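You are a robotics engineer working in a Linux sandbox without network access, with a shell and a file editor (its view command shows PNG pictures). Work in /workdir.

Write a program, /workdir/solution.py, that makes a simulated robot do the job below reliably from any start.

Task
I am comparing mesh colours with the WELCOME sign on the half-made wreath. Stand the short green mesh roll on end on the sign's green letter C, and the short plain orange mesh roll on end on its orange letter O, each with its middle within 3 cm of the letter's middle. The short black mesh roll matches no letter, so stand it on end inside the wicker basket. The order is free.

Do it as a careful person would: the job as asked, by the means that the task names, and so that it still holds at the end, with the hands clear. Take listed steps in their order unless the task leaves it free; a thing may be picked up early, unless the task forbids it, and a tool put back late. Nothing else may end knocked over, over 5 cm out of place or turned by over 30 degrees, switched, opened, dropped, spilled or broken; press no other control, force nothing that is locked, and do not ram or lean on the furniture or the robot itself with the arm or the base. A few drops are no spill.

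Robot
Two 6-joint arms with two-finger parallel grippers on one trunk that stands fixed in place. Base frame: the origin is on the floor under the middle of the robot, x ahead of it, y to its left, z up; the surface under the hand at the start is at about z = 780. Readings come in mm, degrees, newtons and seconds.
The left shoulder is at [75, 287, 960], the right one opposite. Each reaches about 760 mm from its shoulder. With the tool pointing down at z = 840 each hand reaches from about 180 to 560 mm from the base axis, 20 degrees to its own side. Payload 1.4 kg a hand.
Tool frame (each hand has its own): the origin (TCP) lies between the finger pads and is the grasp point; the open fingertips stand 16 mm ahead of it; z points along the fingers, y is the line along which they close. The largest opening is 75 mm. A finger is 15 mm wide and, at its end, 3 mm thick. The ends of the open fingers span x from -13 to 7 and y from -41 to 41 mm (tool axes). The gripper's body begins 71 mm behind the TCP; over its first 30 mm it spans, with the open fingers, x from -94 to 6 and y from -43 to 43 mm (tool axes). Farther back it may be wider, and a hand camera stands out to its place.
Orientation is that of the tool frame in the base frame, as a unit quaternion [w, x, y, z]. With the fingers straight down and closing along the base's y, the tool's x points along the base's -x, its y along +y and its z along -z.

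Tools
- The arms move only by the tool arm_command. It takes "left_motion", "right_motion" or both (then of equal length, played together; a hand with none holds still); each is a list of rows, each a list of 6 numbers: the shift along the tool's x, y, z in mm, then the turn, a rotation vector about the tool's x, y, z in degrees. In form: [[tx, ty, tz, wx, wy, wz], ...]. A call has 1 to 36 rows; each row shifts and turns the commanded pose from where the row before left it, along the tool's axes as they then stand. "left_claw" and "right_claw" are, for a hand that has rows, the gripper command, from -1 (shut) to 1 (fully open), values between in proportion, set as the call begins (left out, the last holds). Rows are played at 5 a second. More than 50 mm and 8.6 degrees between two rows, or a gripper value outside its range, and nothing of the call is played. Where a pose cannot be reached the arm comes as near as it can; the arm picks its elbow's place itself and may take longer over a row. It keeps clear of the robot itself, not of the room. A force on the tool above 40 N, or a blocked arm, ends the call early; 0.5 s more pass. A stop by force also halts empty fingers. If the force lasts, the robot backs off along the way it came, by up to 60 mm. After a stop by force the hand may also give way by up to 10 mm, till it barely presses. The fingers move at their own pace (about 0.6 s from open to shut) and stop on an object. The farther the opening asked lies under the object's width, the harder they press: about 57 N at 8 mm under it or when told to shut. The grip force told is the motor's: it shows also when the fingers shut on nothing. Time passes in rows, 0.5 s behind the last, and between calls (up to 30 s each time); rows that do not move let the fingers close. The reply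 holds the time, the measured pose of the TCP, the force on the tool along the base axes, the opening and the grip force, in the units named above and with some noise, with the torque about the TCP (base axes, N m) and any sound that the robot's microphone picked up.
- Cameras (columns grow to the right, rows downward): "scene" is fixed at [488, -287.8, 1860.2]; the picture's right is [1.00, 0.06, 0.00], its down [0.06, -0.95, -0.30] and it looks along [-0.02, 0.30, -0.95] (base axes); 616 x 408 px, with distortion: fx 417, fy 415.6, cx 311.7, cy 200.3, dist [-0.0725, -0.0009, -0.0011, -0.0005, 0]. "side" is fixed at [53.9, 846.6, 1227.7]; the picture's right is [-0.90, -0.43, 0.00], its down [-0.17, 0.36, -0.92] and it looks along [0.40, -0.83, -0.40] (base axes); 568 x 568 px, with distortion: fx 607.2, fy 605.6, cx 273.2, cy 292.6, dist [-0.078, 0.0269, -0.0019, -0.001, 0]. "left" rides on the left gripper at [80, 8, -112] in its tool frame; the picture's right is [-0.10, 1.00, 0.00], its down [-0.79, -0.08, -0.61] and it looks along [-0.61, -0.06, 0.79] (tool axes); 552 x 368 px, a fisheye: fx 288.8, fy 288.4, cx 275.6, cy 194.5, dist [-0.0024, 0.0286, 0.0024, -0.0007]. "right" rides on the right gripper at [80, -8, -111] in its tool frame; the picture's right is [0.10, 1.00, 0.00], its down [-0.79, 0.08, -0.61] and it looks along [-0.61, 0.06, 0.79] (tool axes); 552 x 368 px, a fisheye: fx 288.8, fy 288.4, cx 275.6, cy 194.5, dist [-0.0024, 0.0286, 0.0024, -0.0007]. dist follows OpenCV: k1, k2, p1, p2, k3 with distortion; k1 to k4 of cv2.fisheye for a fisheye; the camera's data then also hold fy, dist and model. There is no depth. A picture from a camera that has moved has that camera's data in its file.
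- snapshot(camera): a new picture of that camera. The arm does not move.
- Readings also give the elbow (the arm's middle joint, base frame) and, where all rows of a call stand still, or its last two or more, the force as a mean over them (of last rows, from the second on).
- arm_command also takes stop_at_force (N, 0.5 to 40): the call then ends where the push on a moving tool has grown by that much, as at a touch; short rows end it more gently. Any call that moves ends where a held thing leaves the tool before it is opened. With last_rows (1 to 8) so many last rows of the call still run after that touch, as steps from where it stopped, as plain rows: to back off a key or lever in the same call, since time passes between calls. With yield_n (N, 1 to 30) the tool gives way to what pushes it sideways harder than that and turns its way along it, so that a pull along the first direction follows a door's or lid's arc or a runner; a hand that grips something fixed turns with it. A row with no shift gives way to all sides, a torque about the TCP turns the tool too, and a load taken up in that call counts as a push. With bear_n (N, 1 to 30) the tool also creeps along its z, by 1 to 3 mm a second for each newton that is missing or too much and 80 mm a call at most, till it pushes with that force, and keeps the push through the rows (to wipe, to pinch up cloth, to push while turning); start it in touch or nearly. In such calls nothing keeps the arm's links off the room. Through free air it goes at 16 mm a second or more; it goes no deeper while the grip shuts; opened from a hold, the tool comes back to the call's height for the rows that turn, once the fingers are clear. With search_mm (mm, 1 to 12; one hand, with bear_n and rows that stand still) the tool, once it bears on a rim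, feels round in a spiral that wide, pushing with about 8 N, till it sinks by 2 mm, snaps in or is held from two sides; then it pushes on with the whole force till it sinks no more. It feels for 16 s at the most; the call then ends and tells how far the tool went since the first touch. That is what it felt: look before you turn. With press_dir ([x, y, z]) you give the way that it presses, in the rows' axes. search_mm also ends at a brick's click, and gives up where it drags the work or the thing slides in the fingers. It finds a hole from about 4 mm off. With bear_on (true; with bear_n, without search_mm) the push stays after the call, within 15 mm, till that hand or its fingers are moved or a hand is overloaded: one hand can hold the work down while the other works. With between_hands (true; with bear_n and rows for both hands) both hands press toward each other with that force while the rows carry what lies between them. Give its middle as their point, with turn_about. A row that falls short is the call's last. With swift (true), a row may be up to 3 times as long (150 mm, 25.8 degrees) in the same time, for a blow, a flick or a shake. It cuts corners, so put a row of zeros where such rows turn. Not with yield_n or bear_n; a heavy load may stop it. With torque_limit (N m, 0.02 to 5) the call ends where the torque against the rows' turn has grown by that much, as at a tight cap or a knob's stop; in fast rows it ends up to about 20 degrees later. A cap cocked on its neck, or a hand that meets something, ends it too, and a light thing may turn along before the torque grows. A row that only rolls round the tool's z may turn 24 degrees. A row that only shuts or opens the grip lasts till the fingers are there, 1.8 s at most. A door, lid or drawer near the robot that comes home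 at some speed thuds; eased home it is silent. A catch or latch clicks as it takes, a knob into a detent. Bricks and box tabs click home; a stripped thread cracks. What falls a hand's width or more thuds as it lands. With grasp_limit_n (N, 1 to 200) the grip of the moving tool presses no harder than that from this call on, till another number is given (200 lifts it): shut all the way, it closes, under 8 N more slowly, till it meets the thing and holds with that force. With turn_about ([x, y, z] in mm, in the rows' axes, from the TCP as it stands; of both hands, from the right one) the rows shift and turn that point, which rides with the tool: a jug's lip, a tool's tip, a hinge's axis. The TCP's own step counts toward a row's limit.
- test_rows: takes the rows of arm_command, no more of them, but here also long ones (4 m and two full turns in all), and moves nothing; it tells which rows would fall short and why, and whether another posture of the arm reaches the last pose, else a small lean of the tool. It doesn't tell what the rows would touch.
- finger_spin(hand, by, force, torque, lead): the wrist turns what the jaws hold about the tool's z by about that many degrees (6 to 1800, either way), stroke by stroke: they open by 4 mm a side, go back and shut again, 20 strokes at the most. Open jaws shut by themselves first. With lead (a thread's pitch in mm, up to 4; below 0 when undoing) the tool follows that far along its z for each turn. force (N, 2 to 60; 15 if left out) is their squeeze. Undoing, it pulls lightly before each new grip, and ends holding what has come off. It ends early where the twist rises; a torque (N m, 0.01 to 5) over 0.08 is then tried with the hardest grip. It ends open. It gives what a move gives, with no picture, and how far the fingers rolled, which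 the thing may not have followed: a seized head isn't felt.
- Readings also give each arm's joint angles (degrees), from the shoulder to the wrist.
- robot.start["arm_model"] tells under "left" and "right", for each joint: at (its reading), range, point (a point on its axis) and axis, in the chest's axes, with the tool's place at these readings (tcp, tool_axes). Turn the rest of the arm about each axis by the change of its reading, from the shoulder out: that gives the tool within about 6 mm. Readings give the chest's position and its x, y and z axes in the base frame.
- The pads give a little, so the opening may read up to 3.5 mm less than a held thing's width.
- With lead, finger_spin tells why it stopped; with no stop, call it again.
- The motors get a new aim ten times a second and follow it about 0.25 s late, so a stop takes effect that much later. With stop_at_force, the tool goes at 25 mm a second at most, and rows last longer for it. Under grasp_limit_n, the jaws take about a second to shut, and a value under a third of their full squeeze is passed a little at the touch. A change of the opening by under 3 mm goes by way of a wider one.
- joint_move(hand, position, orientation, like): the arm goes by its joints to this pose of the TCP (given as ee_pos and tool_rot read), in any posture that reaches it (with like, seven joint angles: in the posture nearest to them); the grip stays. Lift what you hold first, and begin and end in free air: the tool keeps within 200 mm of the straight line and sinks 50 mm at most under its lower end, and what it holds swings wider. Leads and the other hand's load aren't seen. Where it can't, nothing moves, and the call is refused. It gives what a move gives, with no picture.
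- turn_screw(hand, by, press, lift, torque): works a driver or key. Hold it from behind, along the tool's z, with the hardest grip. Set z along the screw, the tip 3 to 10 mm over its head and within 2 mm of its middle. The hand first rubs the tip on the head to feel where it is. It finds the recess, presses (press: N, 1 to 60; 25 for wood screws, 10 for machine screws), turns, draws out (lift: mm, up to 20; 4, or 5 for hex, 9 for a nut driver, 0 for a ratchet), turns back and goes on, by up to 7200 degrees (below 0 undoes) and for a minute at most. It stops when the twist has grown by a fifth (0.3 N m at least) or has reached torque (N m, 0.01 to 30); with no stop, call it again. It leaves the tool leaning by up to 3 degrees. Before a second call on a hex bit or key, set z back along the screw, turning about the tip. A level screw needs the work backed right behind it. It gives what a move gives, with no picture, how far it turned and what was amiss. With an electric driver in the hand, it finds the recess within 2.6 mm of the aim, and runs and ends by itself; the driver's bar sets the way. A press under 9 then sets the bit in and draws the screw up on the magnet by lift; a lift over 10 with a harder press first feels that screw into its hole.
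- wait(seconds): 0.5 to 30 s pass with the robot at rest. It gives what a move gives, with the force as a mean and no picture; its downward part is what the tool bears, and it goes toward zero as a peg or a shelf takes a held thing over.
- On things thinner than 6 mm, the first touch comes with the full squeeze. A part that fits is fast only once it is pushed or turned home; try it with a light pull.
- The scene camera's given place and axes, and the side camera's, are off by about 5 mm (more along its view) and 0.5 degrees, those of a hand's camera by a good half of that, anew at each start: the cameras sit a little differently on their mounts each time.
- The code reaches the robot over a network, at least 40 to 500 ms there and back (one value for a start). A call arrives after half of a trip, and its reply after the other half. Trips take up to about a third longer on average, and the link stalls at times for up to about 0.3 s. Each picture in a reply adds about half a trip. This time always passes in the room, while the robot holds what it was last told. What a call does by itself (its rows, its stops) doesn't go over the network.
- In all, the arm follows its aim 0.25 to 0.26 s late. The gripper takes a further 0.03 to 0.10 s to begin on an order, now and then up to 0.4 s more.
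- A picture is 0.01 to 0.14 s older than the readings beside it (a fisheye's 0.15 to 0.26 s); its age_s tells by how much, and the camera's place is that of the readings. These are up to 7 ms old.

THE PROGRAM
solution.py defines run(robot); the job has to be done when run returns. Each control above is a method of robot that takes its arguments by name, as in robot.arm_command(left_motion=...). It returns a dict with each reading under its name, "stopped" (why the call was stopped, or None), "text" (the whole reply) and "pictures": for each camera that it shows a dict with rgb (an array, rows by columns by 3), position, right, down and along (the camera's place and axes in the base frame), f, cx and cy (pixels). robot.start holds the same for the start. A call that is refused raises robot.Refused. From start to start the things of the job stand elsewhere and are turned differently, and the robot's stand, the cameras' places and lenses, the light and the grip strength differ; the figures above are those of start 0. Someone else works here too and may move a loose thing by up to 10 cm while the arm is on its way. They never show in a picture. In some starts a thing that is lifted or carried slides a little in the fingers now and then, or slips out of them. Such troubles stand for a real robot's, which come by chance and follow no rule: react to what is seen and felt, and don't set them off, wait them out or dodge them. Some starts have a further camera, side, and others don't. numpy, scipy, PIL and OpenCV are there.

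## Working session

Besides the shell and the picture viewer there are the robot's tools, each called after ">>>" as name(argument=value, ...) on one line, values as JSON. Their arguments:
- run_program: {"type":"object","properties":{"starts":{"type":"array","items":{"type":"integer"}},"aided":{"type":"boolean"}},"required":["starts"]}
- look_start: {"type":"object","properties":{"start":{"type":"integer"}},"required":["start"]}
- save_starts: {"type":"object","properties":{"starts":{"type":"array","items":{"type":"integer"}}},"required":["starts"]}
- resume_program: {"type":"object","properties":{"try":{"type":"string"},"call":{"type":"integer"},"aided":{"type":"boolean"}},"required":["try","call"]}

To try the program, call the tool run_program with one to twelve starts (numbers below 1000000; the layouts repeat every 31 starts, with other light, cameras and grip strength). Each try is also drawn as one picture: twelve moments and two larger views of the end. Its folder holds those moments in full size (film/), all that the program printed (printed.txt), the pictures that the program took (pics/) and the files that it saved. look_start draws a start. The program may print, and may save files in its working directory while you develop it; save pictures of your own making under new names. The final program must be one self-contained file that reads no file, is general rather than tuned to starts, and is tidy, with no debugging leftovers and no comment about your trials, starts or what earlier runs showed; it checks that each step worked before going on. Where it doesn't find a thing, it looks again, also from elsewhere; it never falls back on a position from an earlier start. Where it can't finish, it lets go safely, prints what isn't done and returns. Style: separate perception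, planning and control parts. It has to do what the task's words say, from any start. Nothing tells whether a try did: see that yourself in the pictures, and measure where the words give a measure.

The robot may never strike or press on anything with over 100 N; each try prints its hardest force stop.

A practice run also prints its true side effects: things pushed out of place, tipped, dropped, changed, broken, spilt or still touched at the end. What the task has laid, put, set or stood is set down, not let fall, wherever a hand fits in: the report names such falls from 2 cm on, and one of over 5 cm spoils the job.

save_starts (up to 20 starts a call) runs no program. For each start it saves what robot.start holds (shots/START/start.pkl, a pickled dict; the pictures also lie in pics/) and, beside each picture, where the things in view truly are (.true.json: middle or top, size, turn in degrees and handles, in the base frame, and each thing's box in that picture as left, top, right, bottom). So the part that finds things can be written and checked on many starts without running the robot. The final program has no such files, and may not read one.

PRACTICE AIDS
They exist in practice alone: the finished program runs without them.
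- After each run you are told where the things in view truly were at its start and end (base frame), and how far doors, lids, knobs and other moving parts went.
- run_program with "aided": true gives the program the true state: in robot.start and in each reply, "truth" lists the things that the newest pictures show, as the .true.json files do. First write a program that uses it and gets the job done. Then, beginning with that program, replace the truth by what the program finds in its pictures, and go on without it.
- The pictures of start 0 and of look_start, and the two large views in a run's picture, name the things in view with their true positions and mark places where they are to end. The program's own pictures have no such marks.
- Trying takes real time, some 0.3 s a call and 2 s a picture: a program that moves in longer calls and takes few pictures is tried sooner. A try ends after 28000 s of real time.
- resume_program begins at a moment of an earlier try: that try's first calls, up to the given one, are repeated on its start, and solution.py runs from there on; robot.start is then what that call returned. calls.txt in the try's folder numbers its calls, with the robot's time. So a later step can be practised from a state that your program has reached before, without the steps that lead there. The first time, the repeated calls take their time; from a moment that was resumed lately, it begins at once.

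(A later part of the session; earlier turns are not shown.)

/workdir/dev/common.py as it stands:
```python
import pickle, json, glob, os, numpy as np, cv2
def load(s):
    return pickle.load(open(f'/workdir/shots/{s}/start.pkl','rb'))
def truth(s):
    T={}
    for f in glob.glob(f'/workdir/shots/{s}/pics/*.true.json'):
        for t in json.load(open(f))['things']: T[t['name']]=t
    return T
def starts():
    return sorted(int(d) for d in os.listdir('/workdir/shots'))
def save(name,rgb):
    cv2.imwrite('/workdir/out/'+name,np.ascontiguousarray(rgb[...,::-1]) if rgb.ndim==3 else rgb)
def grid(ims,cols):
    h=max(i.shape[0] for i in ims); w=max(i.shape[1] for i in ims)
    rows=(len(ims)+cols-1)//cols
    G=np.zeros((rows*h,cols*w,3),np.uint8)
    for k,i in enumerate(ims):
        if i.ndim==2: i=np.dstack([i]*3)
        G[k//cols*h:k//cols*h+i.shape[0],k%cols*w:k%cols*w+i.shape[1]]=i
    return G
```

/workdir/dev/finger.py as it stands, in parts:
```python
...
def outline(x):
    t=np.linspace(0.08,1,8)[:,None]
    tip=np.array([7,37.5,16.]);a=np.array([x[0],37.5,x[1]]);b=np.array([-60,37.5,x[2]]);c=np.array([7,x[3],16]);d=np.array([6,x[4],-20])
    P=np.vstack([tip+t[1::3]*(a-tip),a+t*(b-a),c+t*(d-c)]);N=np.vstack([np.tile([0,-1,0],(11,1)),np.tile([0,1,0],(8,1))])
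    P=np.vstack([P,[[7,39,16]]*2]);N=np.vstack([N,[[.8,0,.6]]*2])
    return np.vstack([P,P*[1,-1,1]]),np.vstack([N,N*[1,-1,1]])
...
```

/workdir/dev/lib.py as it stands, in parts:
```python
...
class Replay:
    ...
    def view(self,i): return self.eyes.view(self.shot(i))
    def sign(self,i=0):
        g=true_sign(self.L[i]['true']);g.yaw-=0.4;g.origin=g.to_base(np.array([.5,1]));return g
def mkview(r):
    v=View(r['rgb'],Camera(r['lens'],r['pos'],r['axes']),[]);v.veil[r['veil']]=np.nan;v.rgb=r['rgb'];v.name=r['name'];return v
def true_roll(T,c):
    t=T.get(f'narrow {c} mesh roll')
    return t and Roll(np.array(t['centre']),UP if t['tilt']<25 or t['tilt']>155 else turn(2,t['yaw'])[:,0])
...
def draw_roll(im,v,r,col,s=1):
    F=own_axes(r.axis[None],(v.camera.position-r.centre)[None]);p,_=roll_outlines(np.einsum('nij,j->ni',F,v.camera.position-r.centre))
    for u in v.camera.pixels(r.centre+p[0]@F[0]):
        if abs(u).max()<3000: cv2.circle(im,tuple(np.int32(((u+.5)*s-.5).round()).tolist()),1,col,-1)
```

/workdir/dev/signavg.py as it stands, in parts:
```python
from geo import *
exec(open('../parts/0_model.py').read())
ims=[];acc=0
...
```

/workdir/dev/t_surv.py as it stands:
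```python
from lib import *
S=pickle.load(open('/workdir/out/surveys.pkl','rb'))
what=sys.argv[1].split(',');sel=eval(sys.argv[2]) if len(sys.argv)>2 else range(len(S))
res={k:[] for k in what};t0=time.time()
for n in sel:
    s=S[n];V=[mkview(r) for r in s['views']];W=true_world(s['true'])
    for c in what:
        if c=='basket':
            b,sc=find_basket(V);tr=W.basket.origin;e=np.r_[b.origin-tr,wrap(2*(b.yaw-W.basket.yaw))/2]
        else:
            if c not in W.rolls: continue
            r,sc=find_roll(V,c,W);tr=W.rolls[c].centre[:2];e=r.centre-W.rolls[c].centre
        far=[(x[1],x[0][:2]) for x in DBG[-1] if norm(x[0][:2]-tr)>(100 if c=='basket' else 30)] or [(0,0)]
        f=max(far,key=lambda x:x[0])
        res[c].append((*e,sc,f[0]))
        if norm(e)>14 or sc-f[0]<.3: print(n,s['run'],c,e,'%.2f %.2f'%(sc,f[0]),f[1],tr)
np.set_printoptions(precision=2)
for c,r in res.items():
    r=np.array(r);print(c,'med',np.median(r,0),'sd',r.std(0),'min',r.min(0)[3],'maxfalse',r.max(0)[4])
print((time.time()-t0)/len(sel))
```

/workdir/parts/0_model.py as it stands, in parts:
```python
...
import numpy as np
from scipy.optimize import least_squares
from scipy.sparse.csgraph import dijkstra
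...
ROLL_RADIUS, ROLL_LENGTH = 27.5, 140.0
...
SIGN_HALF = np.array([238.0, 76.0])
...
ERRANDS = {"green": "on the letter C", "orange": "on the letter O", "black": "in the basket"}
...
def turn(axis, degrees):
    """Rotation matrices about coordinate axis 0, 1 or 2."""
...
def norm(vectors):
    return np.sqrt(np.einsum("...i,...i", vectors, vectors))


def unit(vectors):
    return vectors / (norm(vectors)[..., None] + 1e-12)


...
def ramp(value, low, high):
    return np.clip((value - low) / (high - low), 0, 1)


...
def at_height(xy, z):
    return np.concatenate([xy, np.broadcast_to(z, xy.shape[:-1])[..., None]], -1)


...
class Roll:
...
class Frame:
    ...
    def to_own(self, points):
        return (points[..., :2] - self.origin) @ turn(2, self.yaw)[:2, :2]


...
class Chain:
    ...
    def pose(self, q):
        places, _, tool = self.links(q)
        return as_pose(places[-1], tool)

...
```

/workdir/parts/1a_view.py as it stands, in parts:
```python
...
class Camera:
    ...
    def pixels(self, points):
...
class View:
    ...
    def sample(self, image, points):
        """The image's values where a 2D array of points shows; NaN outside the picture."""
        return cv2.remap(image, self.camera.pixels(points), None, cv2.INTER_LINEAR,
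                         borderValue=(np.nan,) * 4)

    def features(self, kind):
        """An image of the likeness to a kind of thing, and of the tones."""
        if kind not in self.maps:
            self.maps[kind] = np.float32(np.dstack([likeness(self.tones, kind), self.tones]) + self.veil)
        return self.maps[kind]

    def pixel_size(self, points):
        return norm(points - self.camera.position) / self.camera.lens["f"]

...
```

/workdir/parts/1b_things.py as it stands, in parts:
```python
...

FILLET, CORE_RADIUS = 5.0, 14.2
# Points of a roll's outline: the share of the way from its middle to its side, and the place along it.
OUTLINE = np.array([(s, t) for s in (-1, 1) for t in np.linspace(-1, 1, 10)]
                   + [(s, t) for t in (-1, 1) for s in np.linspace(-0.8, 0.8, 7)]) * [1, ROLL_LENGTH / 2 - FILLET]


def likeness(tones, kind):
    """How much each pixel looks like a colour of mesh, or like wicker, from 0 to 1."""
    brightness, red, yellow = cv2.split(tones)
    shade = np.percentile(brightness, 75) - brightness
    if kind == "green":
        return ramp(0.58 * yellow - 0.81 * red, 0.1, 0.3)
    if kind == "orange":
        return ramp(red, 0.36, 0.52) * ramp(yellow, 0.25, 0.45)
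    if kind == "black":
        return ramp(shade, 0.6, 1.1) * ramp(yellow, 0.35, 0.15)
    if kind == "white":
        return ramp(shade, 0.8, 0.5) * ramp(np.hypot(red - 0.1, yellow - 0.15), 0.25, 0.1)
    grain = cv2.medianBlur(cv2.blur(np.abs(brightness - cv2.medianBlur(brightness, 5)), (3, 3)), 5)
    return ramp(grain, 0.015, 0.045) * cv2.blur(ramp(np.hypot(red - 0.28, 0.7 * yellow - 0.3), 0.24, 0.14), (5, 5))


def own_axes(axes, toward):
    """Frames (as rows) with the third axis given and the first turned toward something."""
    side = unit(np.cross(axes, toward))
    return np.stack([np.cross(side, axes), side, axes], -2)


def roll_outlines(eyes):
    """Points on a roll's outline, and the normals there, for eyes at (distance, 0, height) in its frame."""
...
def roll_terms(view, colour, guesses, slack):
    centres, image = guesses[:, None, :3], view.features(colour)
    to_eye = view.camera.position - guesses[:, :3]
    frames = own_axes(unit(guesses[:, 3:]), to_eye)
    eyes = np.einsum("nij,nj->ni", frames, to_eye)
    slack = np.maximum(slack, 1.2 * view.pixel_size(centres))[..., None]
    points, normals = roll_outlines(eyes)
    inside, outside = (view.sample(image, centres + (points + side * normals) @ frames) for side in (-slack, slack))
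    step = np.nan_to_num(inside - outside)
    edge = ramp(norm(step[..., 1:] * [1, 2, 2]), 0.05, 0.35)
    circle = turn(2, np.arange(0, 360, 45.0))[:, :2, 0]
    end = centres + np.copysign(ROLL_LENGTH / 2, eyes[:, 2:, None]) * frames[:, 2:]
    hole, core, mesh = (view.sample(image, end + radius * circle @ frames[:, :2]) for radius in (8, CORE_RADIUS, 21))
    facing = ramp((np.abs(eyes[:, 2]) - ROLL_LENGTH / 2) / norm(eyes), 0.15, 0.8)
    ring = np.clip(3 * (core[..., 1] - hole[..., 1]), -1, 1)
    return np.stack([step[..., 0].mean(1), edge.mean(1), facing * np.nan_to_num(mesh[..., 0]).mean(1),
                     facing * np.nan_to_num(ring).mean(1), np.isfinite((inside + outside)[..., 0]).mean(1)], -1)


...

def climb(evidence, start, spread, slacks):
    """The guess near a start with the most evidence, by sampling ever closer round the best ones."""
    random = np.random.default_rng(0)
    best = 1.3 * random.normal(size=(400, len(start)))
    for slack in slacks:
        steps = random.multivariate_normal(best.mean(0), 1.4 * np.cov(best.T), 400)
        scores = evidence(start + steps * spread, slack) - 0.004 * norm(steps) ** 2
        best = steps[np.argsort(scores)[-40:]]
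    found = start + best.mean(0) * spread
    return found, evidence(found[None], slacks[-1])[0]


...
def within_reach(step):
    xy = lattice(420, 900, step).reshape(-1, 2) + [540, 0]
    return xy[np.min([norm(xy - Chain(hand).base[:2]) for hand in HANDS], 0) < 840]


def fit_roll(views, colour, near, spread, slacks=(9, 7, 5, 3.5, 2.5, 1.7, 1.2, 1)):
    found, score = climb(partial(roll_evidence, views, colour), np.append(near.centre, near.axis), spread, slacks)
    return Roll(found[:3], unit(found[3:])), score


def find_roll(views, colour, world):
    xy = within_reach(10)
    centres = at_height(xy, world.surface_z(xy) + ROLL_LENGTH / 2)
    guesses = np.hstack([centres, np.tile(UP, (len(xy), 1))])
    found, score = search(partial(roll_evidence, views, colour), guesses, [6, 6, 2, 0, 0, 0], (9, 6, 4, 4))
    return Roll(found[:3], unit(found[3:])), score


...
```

View /workdir/out/lk.png

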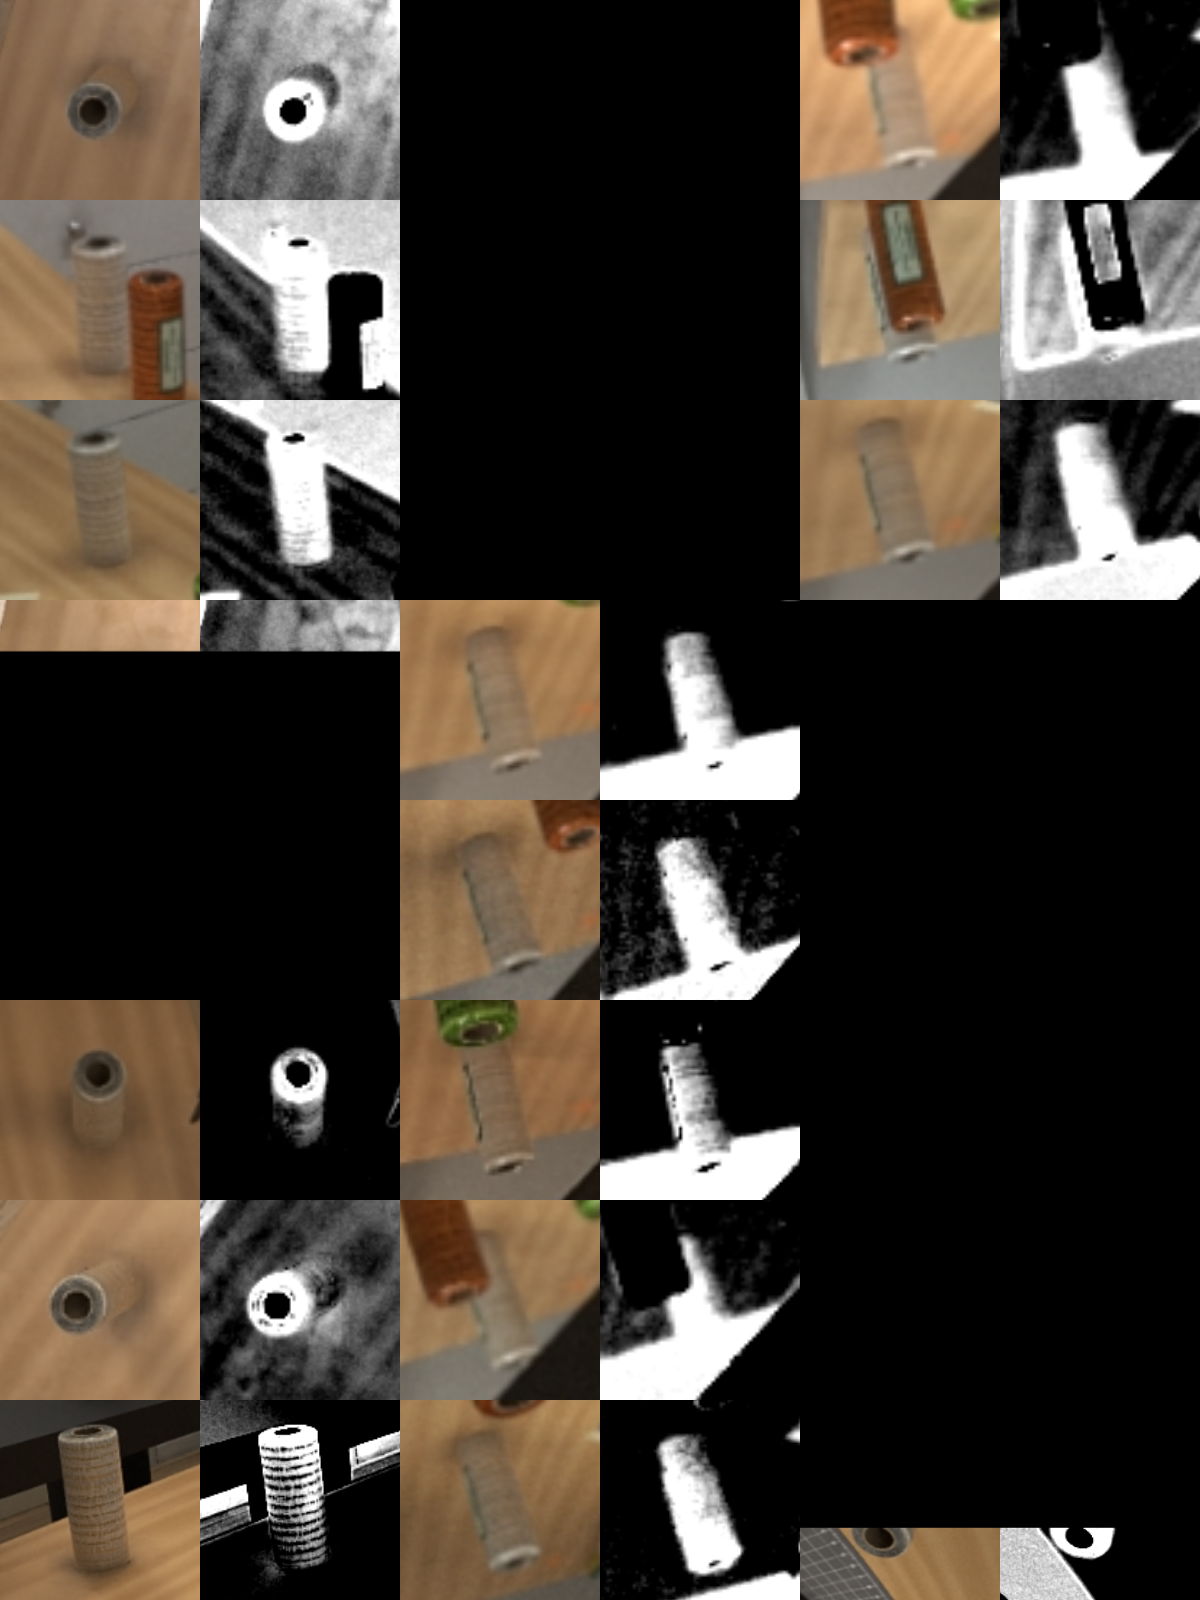

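```bash
cd /workdir && python3 - <<'E'
p='parts/1b_things.py';s=open(p).read()
a=s.index("    return np.stack([step[..., 0].mean(1)");b=s.index("def climb")
s=s[:a]+'''    face = facing * np.nan_to_num(mesh[..., 0]).mean(1)
    coloured = ramp(np.nan_to_num(inside[..., 0]).mean(1) + face, 0.1, 0.5)
    shape = edge.mean(1) + face + facing * np.nan_to_num(ring).mean(1)
    return step[..., 0].mean(1) + 0.3 * coloured * shape - 0.15 * np.isfinite(inside[..., 0]).mean(1)


def roll_evidence(views, colour, guesses, slack):
    return sum(roll_terms(view, colour, guesses, slack) for view in views)


'''+s[b:]
s=s.replace("""    xy = within_reach(10)
""","""    xy = within_reach(10)
    if colour not in ERRANDS:
        xy = xy[(np.abs(world.sign.to_own(xy) - [0, 150]) > SIGN_HALF + [60, 210]).any(1)]
""")
open(p,'w').write(s)
E
cd dev; python3 t_surv.py green,orange,black,white "range(0,69,3)" & cat > t_close.py <<'E'
from lib import *
C=pickle.load(open('/workdir/out/close.pkl','rb'))
sel=eval(sys.argv[1]) if len(sys.argv)>1 else range(len(C))
rng=np.random.default_rng(1);res=[];t0=time.time();bad=[]
for n in sel:
    c=C[n];v=mkview(c['view']);tr=true_roll(c['true'],c['colour']);pose=c['view']['pose'];B=turn(2,pose[3])
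    held=c['k'] in (3,4,5)
    spread=np.array([6,6,6,.08,.08,.08]) if held else np.array([10,10,4,.015,.015,0])
    fits=[]
    for rep in range(2):
        g=Roll(tr.centre+rng.normal(0,1,3)*spread[:3]*.7,unit(tr.axis+rng.normal(0,1,3)*spread[3:]*.7))
        fits.append(fit_roll([v],c['colour'],g,spread))
    (r,sc),(r2,sc2)=fits
    top=lambda r:r.centre+40*r.axis
    e=(top(r)-top(tr))@B;d=norm(top(r)-top(r2))
    off=Roll(tr.centre+B@[rng.uniform(-30,30),rng.choice([-70,70]),0],tr.axis);f,fs=fit_roll([v],c['colour'],off,spread)
    res.append((c['k'],*e,*np.degrees(r.axis@B)[:2],d,norm(r.foot-r2.foot),100*min(sc,sc2),100*fs*(norm(f.centre-tr.centre)>15)))
    if d>3 or norm(e)>14 or min(sc,sc2)<.2: print(n,c['run'],c['colour'],int(pose[5]),np.array(res[-1]));im=v.rgb.copy();draw_roll(im,v,r,(255,255,0));draw_roll(im,v,r2,(0,255,255));bad.append(im[:300,100:450])
res=np.array(res)
for k in range(7):
    r=res[res[:,0]==k];print(k,np.median(r,0)[1:],r.std(0)[1:],r[:,8].min(),r[:,9].max())
print((time.time()-t0)/len(sel)/3)
if bad: save('bad.png',grid(bad[:12],4))
E
python3 t_close.py "range(0,364,2)"; wait
```

```text
2 009_start1 black 55 [ 2.   5.1  1.4  1.5 -0.4  0.3  6.6  4.4 26.1  0. ]
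4 009_start1 black 55 [ 4.  14.9  4.2 -2.   7.3  1.3  1.7  6.6 16.6 -8.3]
8 009_start1 orange 10 [ 1.  19.5  2.5  7.6 -0.6 -1.5  0.6  2.1 25.7 -6. ]
10 009_start1 orange 10 [ 3.  12.8  4.1  9.5 -1.3  1.8 11.7 11.8 15.5 -6.3]
12 009_start1 orange 5 [ 5.  10.  -1.3 13.3 -8.   0.6  0.9  0.8 24.5 -1.3]
16 009_start1 green 10 [ 2.  11.2  1.6  9.  -0.1 -0.6  0.2  1.4 53.6 68.2]
18 009_start1 green 8 [ 4.  10.  -2.1 13.6 -6.2 -1.8  1.   1.  35.4 -7.7]
20 009_start1 green 6 [ 6.   6.  -1.6  6.6 -0.1 -0.5  4.   3.9 36.5 -1.2]
22 009_start22 black 54 [ 1.  13.3 -6.  -5.7 -0.9 -0.8  1.4  0.8 61.8  0. ]
24 009_start22 black 55 [ 3.   2.  -6.   0.4 -7.6  1.  12.  14.7 31.8 -9.6]
26 009_start22 black 52 [ 5.  13.4  2.2 -1.6  7.4 -0.1 14.2  8.   4.1 -7. ]
30 009_start22 green 10 [ 2.   7.7 -0.6  8.   0.1 -0.3  3.   2.5 65.3 -3.2]
32 009_start22 green 8 [ 4.   6.  -3.6 12.4 -1.   0.8  4.   3.5 35.5 -1.2]
36 009_start22 orange 10 [ 1.  16.8 -4.3  7.9 -0.9 -0.2  4.   3.1 12.1 -2.8]
38 009_start22 orange 10 [ 3.  14.2 -1.  10.8 -0.4  2.7 12.4  8.7  7.7 -4.2]
40 009_start22 orange 6 [ 5.   8.3  1.6  5.5 -8.1  2.8  5.1  5.2 10.2 -8.1]
42 009_start26 orange 45 [ 0.  14.1 -3.2 -5.7 -0.8  0.1  0.1  0.2 73.3 -1.2]
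44 009_start26 orange 25 [ 2.  16.6 -2.1  5.1  0.8  0.   1.2  0.9 56.7 -7.9]
46 009_start26 orange 25 [  4.   10.8   1.7   8.3 -12.3  -0.5   7.3  10.1  21.8  -4. ]
48 009_start26 orange 23 [ 6.  19.9  1.8  0.4 -0.2  0.9  3.2  2.3 23.8 38.1]
50 009_start26 green 14 [ 1.  14.4 -1.   9.5 -1.3 -0.8  7.9 10.1 34.2  0. ]
52 009_start26 green 15 [ 3.   9.2  0.7 17.2 -4.9 -1.2  1.6  1.9 42.1 -7.1]
54 009_start26 green 13 [ 5.   7.9  1.4 16.6 -7.8 -1.4  2.1  1.3 42.1 -2.8]
58 009_start26 black 54 [ 2.   4.2  0.3 -0.2  1.6  0.   3.   0.8 56.1  0. ]
60 009_start26 black 55 [  4.  -19.7   0.8  -3.8 -13.5  -3.3  16.   16.5  24.5  -6.8]
66 009_start29 black 55 [ 3.  20.9 -0.9  2.   6.7  1.  25.1  3.1 19.3 -8. ]
68 009_start29 black 52 [ 5.  17.5  3.2  3.3  4.8 -0.5  7.3  2.5 -3.9 -9. ]
72 009_start29 orange 10 [ 2.  14.6 -1.6 14.2  0.7  1.1  0.2  0.2 56.4 45.1]
74 009_start29 orange 4 [  4.   27.9   1.9 -10.1  10.4   0.9  31.4  30.9  25.3  -7.5]
76 009_start29 orange 2 [ 6.  15.8 -0.9 12.2 -0.5  0.8  2.8  4.6 19.6 -5.7]
78 009_start29 green 10 [  1.    9.3   1.    7.2  -0.7  -1.1   3.6   5.4  39.1 -10.5]
88 009_start30 green 25 [  4.   -4.7  -0.3   1.6 -11.4  -1.2   6.4   1.4  22.   -0.2]
94 009_start30 green 26 [ 3.  -3.2  3.9  2.4 -9.4  0.  12.5  4.4 22.5 -9. ]
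102 009_start30 orange 45 [ 4.   0.5 -3.3  1.2 -3.8 -2.4  4.4  1.1 29.2 -8.8]
104 009_start30 orange 43 [ 6.  14.2 -0.5 -1.5 -2.7 -0.5  1.3  4.9 46.5 -2.8]
106 009_start30 black 44 [ 1.  14.   1.6 -9.2 -2.3 -1.1  6.6  8.6 39.8 -6.2]
108 009_start30 black 45 [ 3.  17.8  1.3  0.4 -2.7 -0.1  1.4  1.7 40.2 -9.3]
110 009_start30 black 43 [ 5.  14.4  6.3  0.8 -6.8  0.4  1.5  1.6 48.5 -6.6]
112 009_start4 orange 44 [ 0.  17.4 -4.9  2.9 -0.9 -0.3  0.2  0.6 63.2 62.4]
114 009_start4 orange 10 [ 2.  36.9 -1.4  4.  -0.4  0.9  7.3  8.4 27.3 -6.2]
116 009_start4 orange 8 [ 4.  10.  12.5  8.3  4.9 -0.3  4.   2.5 26.3 -4.1]
118 009_start4 orange 4 [ 6.  25.2  0.5 11.5 -1.9  0.2  0.4  1.2 21.3 -4.4]
122 009_start4 green 15 [ 3.   8.6 -1.5 11.4 -0.   1.2  0.9  0.6 37.1 -4.1]
128 009_start4 black 64 [ 2.  21.2 -2.  -5.1 -1.4  1.1  0.4  0.5 52.3 16.3]
130 009_start4 black 64 [  4.   -3.3  -5.3 -13.   -7.5  -0.6   7.3   2.7   9.4  -8.3]
134 010_start62 orange 15 [ 1.  15.9 -4.   5.3  0.3 -0.1  0.5  2.4 23.5 28.3]
136 010_start62 orange 15 [ 3.   5.2 -4.4  4.5 -8.7 -0.2  6.3  9.2 32.3 -5.3]
140 010_start62 black 55 [  0.   15.   -5.9  -8.6  -1.7   0.7   5.7   9.2  59.6 -10.2]
142 010_start62 black 55 [ 2.  10.7 -4.7 -1.7  1.   0.3  1.4  4.2 17.  -1.5]
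144 010_start62 black 55 [  4.  -11.4  -4.3  -7.3 -12.5  -2.6  25.    7.6  25.8  -8. ]
146 010_start62 black 54 [ 6.  11.1  1.2 -6.7 -1.7  1.7  5.1  7.3 56.1  0. ]
150 010_start62 green 10 [ 3.   3.1 -2.9  6.9 -0.6  0.5  6.4  5.1 36.3 -2.8]
152 010_start62 green 8 [ 5.   6.8 -1.9 12.7 -1.7 -1.7  0.3  0.6 40.9 -1.4]
158 010_start64 black 64 [  4.   -9.5  -4.  -11.3 -11.1  -1.3   8.3   6.    9.7 -11.6]
162 010_start64 orange 10 [ 1.  24.8 -1.7  7.3 -0.4  0.5  0.3  1.1 24.  20.9]
164 010_start64 orange 10 [ 3.  11.9 -5.3  9.  -3.1 -1.4  0.4  6.3 16.4 -7.9]
166 010_start64 orange 4 [ 5.  10.3 13.4  9.8 -5.8 -0.   4.2 18.7 -0.8 -3.3]
172 010_start64 green 13 [ 4.  -1.5  0.4 -1.2 -8.8 -0.5 14.3 11.5 38.3 -4.2]
176 010_start67 orange 24 [ 1.  16.2  3.6 -3.3  1.5 -0.5  1.2  2.3 14.4 -4.8]
180 010_start67 orange 25 [  5.   10.9  -5.2   8.7 -11.7  -2.5   0.7   1.2  31.7 -10.3]
192 010_start67 black 65 [  3.   -6.2  -0.3 -18.3  -9.5   1.3  12.1   5.5  13.9 -11.4]
194 010_start67 black 64 [  5.    3.3   3.5 -21.4  -7.    0.3   7.4   7.2  47.4  -7.2]
198 010_start68 orange 15 [  2.    1.6  -3.7   7.5  -1.6  -0.7   7.1   4.8  51.8 -18. ]
202 010_start68 orange 14 [ 6.  11.8  1.4  5.2  0.2 -0.   0.9  1.7 19.6 -2.9]
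206 010_start68 black 64 [  3.    7.7   1.8 -14.9  -4.8   1.    7.3   9.    2.   -5.3]
208 010_start68 black 65 [ 5.   3.2 -4.  -8.7 -6.1 -0.9  3.5 16.2 -2.2 -8.5]
214 010_start68 green 9 [ 4.   7.4  2.7  6.4  1.2 -0.8  3.8  4.1 36.6  7.9]
216 010_start68 green 9 [ 6.  11.7  2.5  6.   0.7 -0.1  3.7  2.2 34.2  0. ]
220 010_start69 black 65 [  3.   -1.8  -0.7 -13.8  -8.9   0.2   3.6   8.2  15.3  -9.7]
222 010_start69 black 64 [  5.   -6.3  -3.4 -11.8  -9.8  -0.7  23.   11.4   7.9 -11.8]
230 010_start69 orange 13 [ 6.  14.5 -0.5  5.3  0.1 -0.2  0.3  1.  30.2 -2.7]
238 010_start70 black 64 [ 0.   8.3 -1.4 -6.2 -1.2 -0.6  4.1  5.7 75.7  0. ]
240 010_start70 black 65 [ 2.  13.5 -0.1 -2.8  0.1  0.5  3.6  3.5 46.6  0. ]
242 010_start70 black 64 [ 4.   5.   4.3 -7.  -9.4  2.7 26.9 21.5 29.  -3.1]
248 010_start70 green 15 [ 3.   3.7  1.5  1.7 -0.7  0.4  4.8  3.6 35.4 -5. ]
250 010_start70 green 12 [ 5.   8.3  1.1  7.8  0.5  0.5 11.   7.5 30.4 -4.1]
258 010_start70 orange 13 [ 6.  17.9 -2.4  3.3 -0.4 -0.9  0.7  2.8 23.3 29.5]
264 010_start71 green 7 [ 5.   2.6 -1.7  9.  -4.5 -0.6  6.5  4.5 34.2 19.8]
270 010_start71 orange 25 [ 4.  10.9  0.4  8.4 -4.  -0.5  9.7  4.3 29.6 -3.8]
272 010_start71 orange 25 [ 6.  19.2  0.4  1.1  0.1 -0.4  1.   1.2 27.1  2.6]
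274 010_start71 black 44 [ 1.  20.5  0.8 -7.8 -2.  -0.5  1.7  2.3 52.1 -7.8]
276 010_start71 black 45 [ 3.  16.9  0.1  3.6 -3.9  0.7  4.2 13.2 44.4 -6. ]
278 010_start71 black 45 [ 5.  15.3  2.4  3.8 -5.8 -0.4  3.2 12.8 33.7 -8.1]
282 010_start72 black 65 [ 2.  20.7  1.3 -5.2 -1.6  0.5  1.4  3.  39.2 -9.6]
284 010_start72 black 62 [  4.    3.2   0.7 -13.  -11.8  -0.9   9.9   8.9  11.5  -8.2]
294 010_start72 orange 45 [ 0.  15.2 -1.9 -5.9 -0.8 -0.   0.6  0.9 66.6 62.5]
296 010_start72 orange 10 [ 2.  24.3  0.3  8.1  0.3  0.2  3.6  3.  33.8 -5.7]
298 010_start72 orange 6 [ 4.   9.7  3.1  5.1 -9.6  1.3 14.3  8.1 11.5 -6. ]
300 010_start72 orange 7 [ 6.  20.5 -0.7  8.6 -0.4 -0.9  0.2  1.2 26.1 -5. ]
302 010_start73 orange 15 [ 1.  18.8 -1.1  3.6  0.3 -0.4  0.3  1.5 23.5 -5.7]
306 010_start73 orange 14 [ 5.   0.6  3.5  3.8 -5.  -0.3  0.6  5.2 16.8 -5. ]
308 010_start73 black 55 [ 0.   3.5 -0.8 -2.9 -0.8  0.1  3.5  3.5 63.   7.1]
310 010_start73 black 55 [ 2.   4.2 -0.2 -1.5 -0.5  0.3 20.9 20.7 -1.4  9.6]
314 010_start73 black 54 [ 6.  13.3  3.3 -5.7 -2.9  0.8  2.5  5.  64.  -8.4]
318 010_start73 green 14 [ 3.  -0.6 -2.9  0.6 -5.5  1.5  9.1  8.8 38.  -5.4]
322 010_start74 black 65 [ 0.   6.4 -2.7 -5.9 -0.2 -0.9 11.7 15.6 60.2 -8.4]
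326 010_start74 black 65 [ 4.  -9.4  4.8 -4.6 -8.3  3.   3.5  7.3 -0.3 -9.7]
328 010_start74 black 64 [ 6.   7.3  1.1 -6.9 -2.8 -2.1  5.2  9.4 64.9 -9.5]
330 010_start74 orange 9 [ 1.  29.1 -4.2 12.8 -0.2  0.3  0.5  0.3 15.4 -4.4]
332 010_start74 orange 11 [ 3.  11.9 -6.2  8.4 -2.3  0.2  0.9  0.9 20.3 -7.5]
334 010_start74 orange 8 [ 5.  12.9 16.5 10.9  2.4  0.3 19.1 19.6 16.7 -4.6]
338 010_start74 green 15 [ 2.  13.1 -0.8  9.1  0.9  0.5  0.4  0.7 70.6  0. ]
346 010_start75 black 80 [  3.   -1.8   4.3  -5.7 -18.4   1.4  16.5  15.    5.8 -11.9]
348 010_start75 black 79 [  5.    1.8   3.   -4.8 -17.4   1.3  15.2  17.8  20.5 -10.1]
350 010_start75 orange 45 [ 0.  12.6  2.1 -6.  -1.3  0.1  0.6  2.3 62.1 -8.1]
352 010_start75 orange 10 [ 2.  12.8  1.   6.2 -0.  -0.8 10.2 11.1 13.7 24.1]
354 010_start75 orange 10 [ 4.   0.5 -2.2  5.3 -0.4 -1.5  3.4  5.1 13.4 -6.2]
356 010_start75 orange 10 [ 6.  17.2 -3.1  7.1 -0.6 -0.4  0.3  0.4 24.7 -2.6]
362 010_start75 green 5 [ 5.   7.4 -0.5 14.4 -5.1 -1.6  4.6  3.4 33.  -2.8]
0 [ 8.3 -1.3 -3.3 -1.1  0.   0.6  1.1 66.6  0. ] [  4.1   2.5   2.8   0.5   0.6   2.4   3.3   4.6  18.3] 59.571790412319736 62.46153488346865
1 [10.3 -1.1  2.7 -0.6 -0.3  0.6  2.1 39.   0. ] [  6.9   2.3   5.8   1.1   0.8   1.9   2.5  16.7  10.2] 12.120017928206023 31.789050071511454
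2 [10.1 -0.1  4.2 -0.1  0.2  1.4  2.  52.   0. ] [  7.5   1.8   5.    0.8   0.6   4.4   4.3  18.1  18.9] -1.396234477545577 68.17458489361931
3 [ 6.4 -0.2  3.9 -2.5  0.6  3.9  4.  32.3 -6.1] [  6.6   2.9   8.1   4.8   1.1   6.2   4.5  12.8   5.9] 2.0474209830961474 21.514886339028692
4 [ 5.3  1.   3.4 -6.7 -0.5  4.2  4.2 27.5 -6.1] [  9.6   3.6   7.8   6.6   1.5   8.5   7.   11.8   3.9] -0.2978165865109017 7.889688467816265
5 [ 6.3  1.2  7.1 -5.4 -0.1  2.7  3.6 31.1 -4.6] [  5.2   4.6   8.5   5.1   1.1   6.1   6.1  15.4   5.8] -3.8707125399919495 19.798831778740183
6 [10.7  0.5  2.9 -0.4 -0.3  0.9  1.8 45.3 -0.8] [  5.7   1.9   5.9   1.2   0.9   1.5   2.2  18.   14.4] 19.61565239640166 52.21738251940528
0.05631625695979639
0 009_start1 white [ 0.1 -1.5 -4.6] 1.06 0.99 [588.9 -53.8] [ 435. -496.]
6 009_start22 white [-56.8  88.6   1.8] 0.69 0.69 [ 310.2 -461.4] [ 367. -550.]
9 009_start26 white [-5.4 -8.2 -2.3] 1.03 0.82 [ 513.1 -125. ] [ 367. -450.]
24 009_start4 black [-219.3 -639.9  -12. ] 0.69 0.69 [ 207.7 -276.9] [ 427.  363.]
27 010_start62 white [171.6 421.5  -3.6] 1.11 1.11 [556.6 -65.5] [ 385. -487.]
33 010_start67 white [-140.4  574.8    3. ] 0.85 0.85 [ 194.6  173.8] [ 335. -401.]
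36 010_start67 black [ -80.9 -387.   -13.6] 0.58 0.58 [ 141.1  270. ] [ 222.  657.]
36 010_start67 white [-142.3  575.2   -1. ] 0.89 0.89 [ 192.7  174.2] [ 335. -401.]
39 010_start68 white [ 170.9  541.7    2. ] 1.46 1.46 [ 555.9   36.7] [ 385. -505.]
42 010_start69 black [ 2.2 -3.1 -4. ] 0.62 0.56 [ 131.8 -311.2] [ 378.  375.]
42 010_start69 white [-196.7  238.3   -6.6] 1.06 1.06 [ 188.3 -168.7] [ 385. -407.]
51 010_start71 black [-5.  14.3 -3.8] 1.96 0.74 [ 140.3 -220.8] [ 490.  173.]
51 010_start71 white [-5.9 14.7  1.6] 1.75 0.86 [ 192.2 -156.2] [ 194. -209.]
54 010_start72 white [-6.1  1.9 -1.6] 1.00 0.93 [234.2 -34.2] [ 435. -662.]
66 010_start75 black [-4.9 -3.4 -4.8] 0.56 0.52 [135.2 -16.4] [ 363.  454.]
green med [-1.66 -1.5  -1.1   2.86  0.95] sd [ 3.85  3.43  3.21  0.6   0.42] min 1.942625191118241 maxfalse 1.4826793230781221
orange med [-0.38  0.52 -2.12  2.33  0.47] sd [ 3.33  3.72  3.03  0.52  0.44] min 1.5771562446093637 maxfalse 1.5374362739137746
black med [ 1.   -0.75 -3.84  1.52  0.65] sd [  47.12  149.69    3.68    0.51    0.12] min 0.5600367233036114 maxfalse 1.1003861406092361
white med [-3.99  0.01 -1.49  1.44  0.89] sd [  77.55  202.39    3.17    0.6     0.16] min 0.6918807568540017 maxfalse 1.4595479488457916
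2.838417488595714
```

```bash
cd /workdir/dev && cat > z.py <<'E'
from lib import *
C=pickle.load(open('/workdir/out/close.pkl','rb'));ims=[]
for n in eval(sys.argv[1]):
    c=C[n];v=mkview(c['view']);tr=true_roll(c['true'],c['colour'])
    im=cv2.resize(np.uint8(255*(v.rgb/255)**.7),None,fx=2,fy=2,interpolation=cv2.INTER_CUBIC);draw_roll(im,v,tr,(255,255,0),2)
    ims+=[im[:600,380:780],cv2.resize(np.uint8(255*np.nan_to_num(v.features(c['colour'])[...,0],nan=.5)),None,fx=2,fy=2)[:600,380:780]]
save('z.png',grid(ims,4))
E
python3 z.py "[330,296,326,54]"
```

```text
(no output)
```

View /workdir/out/z.png

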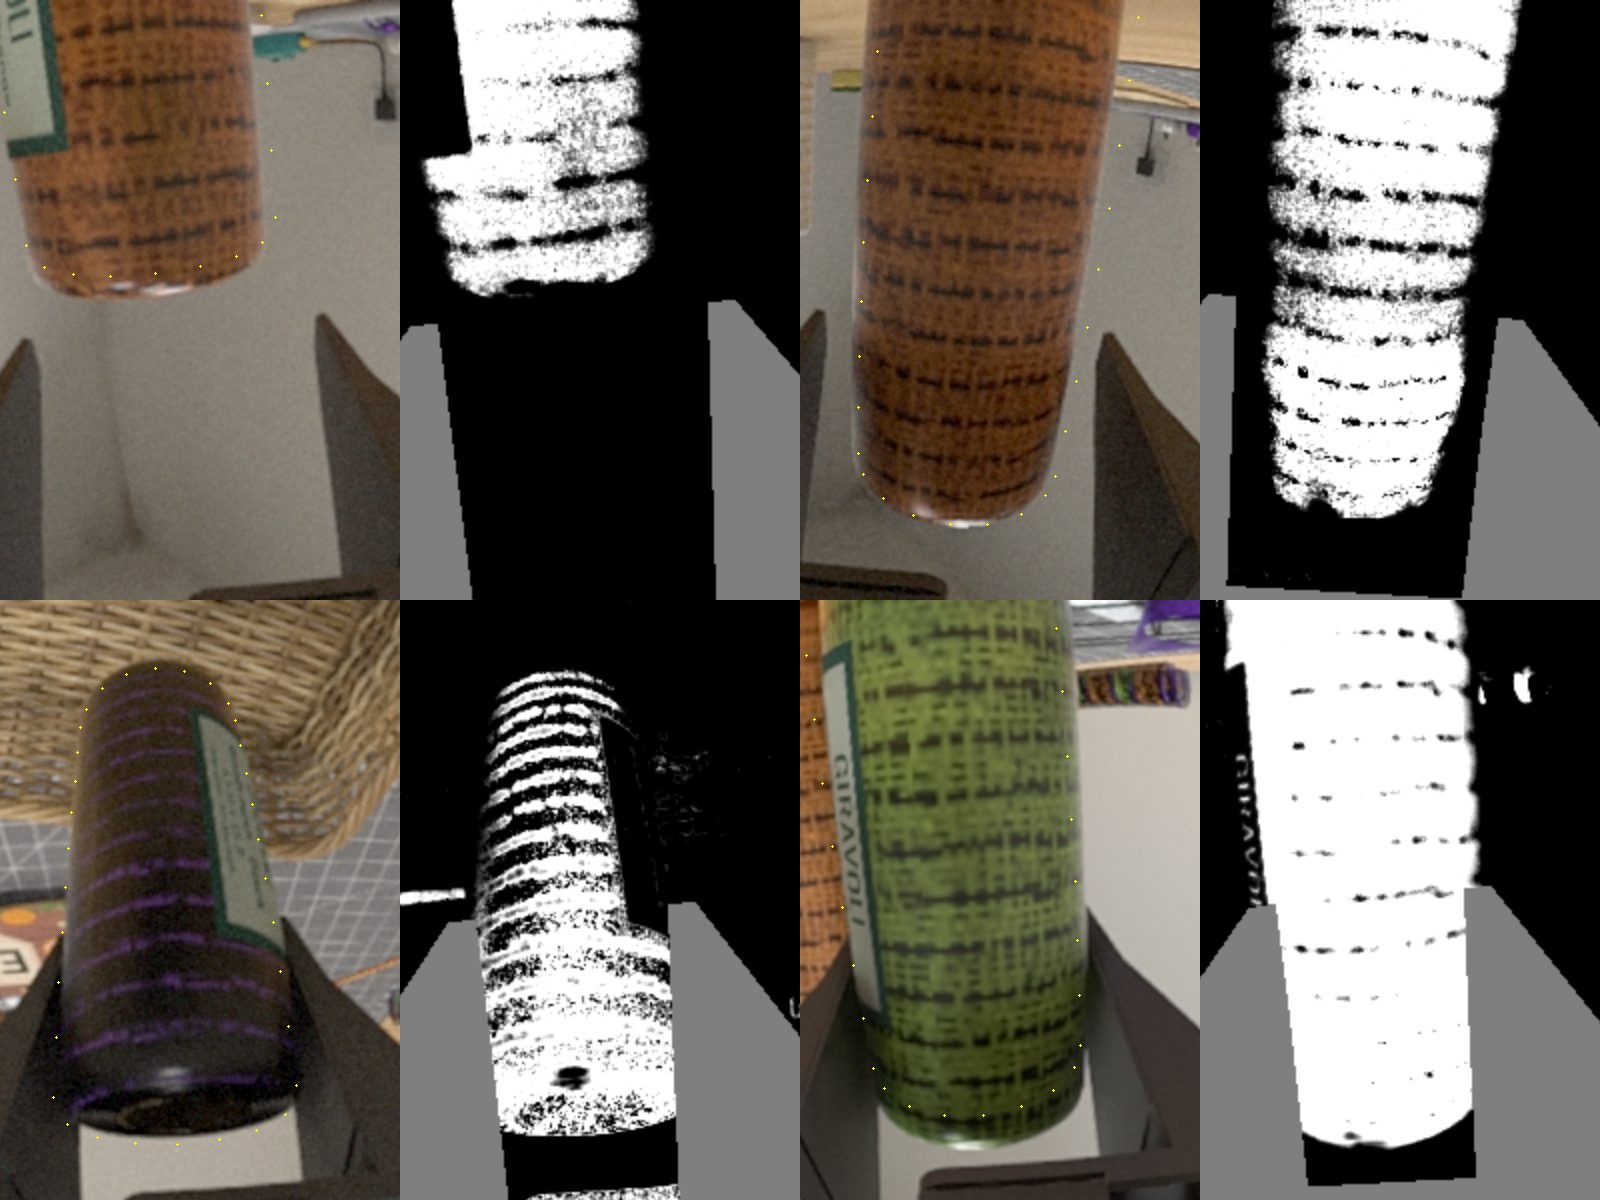

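```bash
cd /workdir && python3 - <<'E'
p='parts/1b_things.py';s=open(p).read()
a=s.index("FILLET, CORE_RADIUS");b=s.index("def likeness")
s=s[:a]+'''FILLET, CORE_RADIUS = 5.0, 14.2
SHEEN = 2.0    # the mesh's colour fades this far inside a roll's outline


'''+s[b:]
a=s.index("def own_axes");b=s.index("def roll_evidence")
s=s[:a]+'''def roll_outlines(guesses, eye, density):
    """For guesses (centre, axis): points on a roll's outline as seen from a place, and the normals there."""
    sides, ends = (np.linspace(-1, 1, 2 * count * density + 1)[1::2] for count in (10, 7))
    share, along = np.array([(s, t) for s in (-1, 1) for t in sides] + [(s, t) for t in (-1, 1) for s in ends]).T
    along = along * (ROLL_LENGTH / 2 - FILLET)
    frames, distance, height = facing_frames(guesses, eye)
    graze = np.arccos(ROLL_RADIUS / np.maximum(distance, ROLL_RADIUS))
    around = np.where((height - along) * along > 0, np.pi - share * (np.pi - graze), share * graze)
    outward = np.stack([np.cos(around), np.sin(around)], -1)
    normals = unit(at_height(outward, (ROLL_RADIUS - distance * outward[..., 0]) / (height - along + 1e-9)))
    points = at_height((ROLL_RADIUS - FILLET) * outward, along) + FILLET * normals
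    return guesses[:, None, :3] + points @ frames, normals @ frames


def facing_frames(guesses, eye):
    """Rolls' axes (rows: toward the eye, sideways, lengthways), and the eye's first and last coordinate."""
    axes, to_eye = unit(guesses[:, 3:]), eye - guesses[:, :3]
    side = unit(np.cross(axes, to_eye))
    frames = np.stack([np.cross(side, axes), side, axes], 1)
    own = frames @ to_eye[..., None]
    return frames, own[:, 0], own[:, 2]


def roll_terms(view, colour, guesses, slack):
    centres, image = guesses[:, None, :3], view.features(colour)
    slack = np.maximum(slack, 1.2 * view.pixel_size(centres))[..., None]
    points, normals = roll_outlines(guesses, view.camera.position, 1)
    inside, outside = (view.sample(image, points + (side - SHEEN) * normals) for side in (-slack, slack))
    step = np.nan_to_num(inside - outside)
    edge = ramp(norm(step[..., 1:] * [1, 2, 2]), 0.05, 0.35)
    frames, distance, height = facing_frames(guesses, view.camera.position)
    circle = turn(2, np.arange(0, 360, 45.0))[:, :2, 0] @ frames[:, :2]
    end = centres + np.copysign(ROLL_LENGTH / 2, height)[..., None] * frames[:, 2:]
    hole, core, mesh = (view.sample(image, end + radius * circle) for radius in (8, CORE_RADIUS, 21))
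    facing = ramp((np.abs(height) - ROLL_LENGTH / 2) / np.hypot(distance, height), 0.15, 0.8)[:, 0]
    ring = np.clip(3 * (core[..., 1] - hole[..., 1]), -1, 1)
    face = facing * np.nan_to_num(mesh[..., 0]).mean(1)
    coloured = ramp(np.nan_to_num(inside[..., 0]).mean(1) + face, 0.1, 0.5)
    shape = edge.mean(1) + face + facing * np.nan_to_num(ring).mean(1)
    return step[..., 0].mean(1) + 0.3 * coloured * shape - 0.15 * np.isfinite(inside[..., 0]).mean(1)


'''+s[b:]
a=s.index("def fit_roll");b=s.index("def find_roll")
s=s[:a]+'''def snap_to_edges(view, colour, guess, spread):
    """Fit a guess to the sharp edges that run close along its outline."""
    offsets, run = np.linspace(-6, 6, 81), 8
    (points,), (normals,) = roll_outlines(guess[None], view.camera.position, run)
    image = np.float32(np.dstack([likeness(view.tones, colour), cv2.GaussianBlur(view.tones, (0, 0), 0.7)]))
    bands = view.sample(image, points[:, None] + offsets[:, None] * normals[:, None])
    bands, points, normals = (part.reshape(-1, run, *part.shape[1:]).mean(1) for part in (bands, points, normals))
    slope = norm(np.gradient(bands[..., 1:], offsets, axis=1)) * view.pixel_size(points)[:, None]
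    slope = np.nan_to_num(slope)
    edges = (slope == maximum_filter1d(slope, 7)) * ramp(slope, P[0], P[1]) ** P[2]
    edges *= 1 - P[3] * np.nan_to_num(np.roll(bands[..., 0], -8, 1))

    def evidence(guesses, slack):
        pull = (edges[:, None] * np.exp(-((offsets - offsets[:, None]) / slack) ** 2)).max(-1)
        shifts = (guesses - guess) @ np.hstack([normals, ((points - guess[:3]) @ guess[3:])[:, None] * normals]).T
        return np.mean([np.interp(shift, offsets, row, 0, 0) for shift, row in zip(shifts.T, pull)], 0)

    return climb(evidence, guess, spread, P[4])

P=[0.005, 0.06, 1, 0.8, (2, 1.5, 1.2, 1, 0.8, 0.6, 0.5, 0.5)]

def fit_roll(view, colour, near, spread):
    guess, score = climb(partial(roll_evidence, [view], colour), np.append(near.centre, near.axis), spread, (9, 7, 5, 4, 3))
    for share in (0.7, 0.4):
        guess, sharp = snap_to_edges(view, colour, guess, share * spread)
    return Roll(guess[:3], unit(guess[3:])), score, sharp


'''+s[b:]
s=s.replace("ramp(shade, 0.6, 1.1) * ramp(yellow, 0.35, 0.15)","ramp(shade, 0.6, 1.1) * ramp(cv2.blur(yellow, (5, 5)), 0.4, 0.25)")
open(p,'w').write(s)
p='parts/0_model.py';s=open(p).read()
s=s.replace("from scipy.optimize","from scipy.ndimage import maximum_filter1d\nfrom scipy.optimize")
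open(p,'w').write(s)
p='dev/lib.py';s=open(p).read()
a=s.index("    F=own_axes");b=s.index("        if abs(u)")
s=s[:a]+"    for u in v.camera.pixels(roll_outlines(np.r_[r.centre,r.axis][None],v.camera.position,1)[0][0]):\n"+s[b:]
open(p,'w').write(s)
E
cd dev; cat > t_close.py <<'E'
from lib import *
from multiprocessing import Pool
cv2.setNumThreads(1)
C=pickle.load(open('/workdir/out/close.pkl','rb'))
if len(sys.argv)>1: exec(sys.argv[1])
def one(n):
    rng=np.random.default_rng(n)
    c=C[n];v=mkview(c['view']);tr=true_roll(c['true'],c['colour']);pose=c['view']['pose'];B=turn(2,pose[3])
    held=c['k'] in (3,4,5)
    spread=np.array([6,6,6,.06,.06,.06]) if held else np.array([10,10,5,.02,.02,0])
    if held: v.veil[:]=0
    fits=[]
    for rep in range(2):
        g=Roll(tr.centre+rng.normal(0,1,3)*spread[:3]*.6,unit(tr.axis+rng.normal(0,1,3)*spread[3:]*.5))
        fits.append(fit_roll(v,c['colour'],g,spread))
    (r,sc,sh),(r2,sc2,sh2)=fits
    top=lambda r:r.centre+40*r.axis
    e=(top(r)-top(tr))@B;d=norm(top(r)-top(r2))
    im=v.rgb.copy();draw_roll(im,v,r,(255,255,0));draw_roll(im,v,r2,(0,255,255));cv2.putText(im,'%d %.0f %.0f'%(n,e[0],d),(110,290),0,.5,(255,255,255))
    return (c['k'],*e,*np.degrees(r.axis@B)[:2],d,norm(r.foot-r2.foot),100*min(sc,sc2),100*min(sh,sh2)),im[:300,100:450]
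out=Pool(2).map(one,range(len(C)));res=np.array([o[0] for o in out])
for k in range(7):
    r=res[res[:,0]==k];print(k,np.median(r,0)[1:],r.std(0)[1:6],r[:,8:].min(0),(r[:,6]>3).sum(),(r[:,7]>6).sum())
np.save('/workdir/out/res.npy',res)
save('bad.png',grid([out[i][1] for i in np.argsort(-np.maximum(res[:,6],norm(res[:,1:4]-np.median(res[:,1:4],0))-8))[:12]],4))
E
time OMP_NUM_THREADS=1 python3 t_close.py
```

```text
0 [ 2.4 -1.4 -1.1 -1.4  0.3  0.3  1.2 71.6 42.2] [ 3.1  2.3  3.4  0.9  0.8] [ 56.3  27.7] 9 7
1 [ 2.4 -0.5  1.6 -0.3  0.1  0.4  1.5 48.8 35.7] [ 5.6  2.2  3.8  1.2  0.8] [ 25.7  23.9] 4 5
2 [ 2.1 -0.7  2.1 -0.1  0.2  0.3  0.6 76.6 56.5] [ 7.3  2.   3.2  0.9  0.6] [ 40.9  28.5] 8 6
3 [ 2.9 -0.6  2.8  0.8  0.3  1.3  1.1 69.3 50.5] [ 5.   1.8  5.7  2.6  0.8] [ 28.3  34.6] 16 7
4 [ 1.9  1.6  4.1 -1.6  0.2  1.8  1.5 73.  49.4] [ 5.2  3.4  7.2  2.8  0.9] [ 37.3  32.2] 14 6
5 [ 1.1  1.4  4.6 -2.1  0.2  1.   1.6 69.3 49.6] [ 3.8  2.6  4.1  2.7  1. ] [  7.   39.1] 9 7
6 [ 3.7  0.5  3.3 -0.3  0.   0.4  1.3 49.3 35.7] [ 3.7  2.5  4.2  1.3  0.6] [ 32.9  24.5] 6 4
real	0m25.783s
user	0m48.729s
sys	0m1.108s
```

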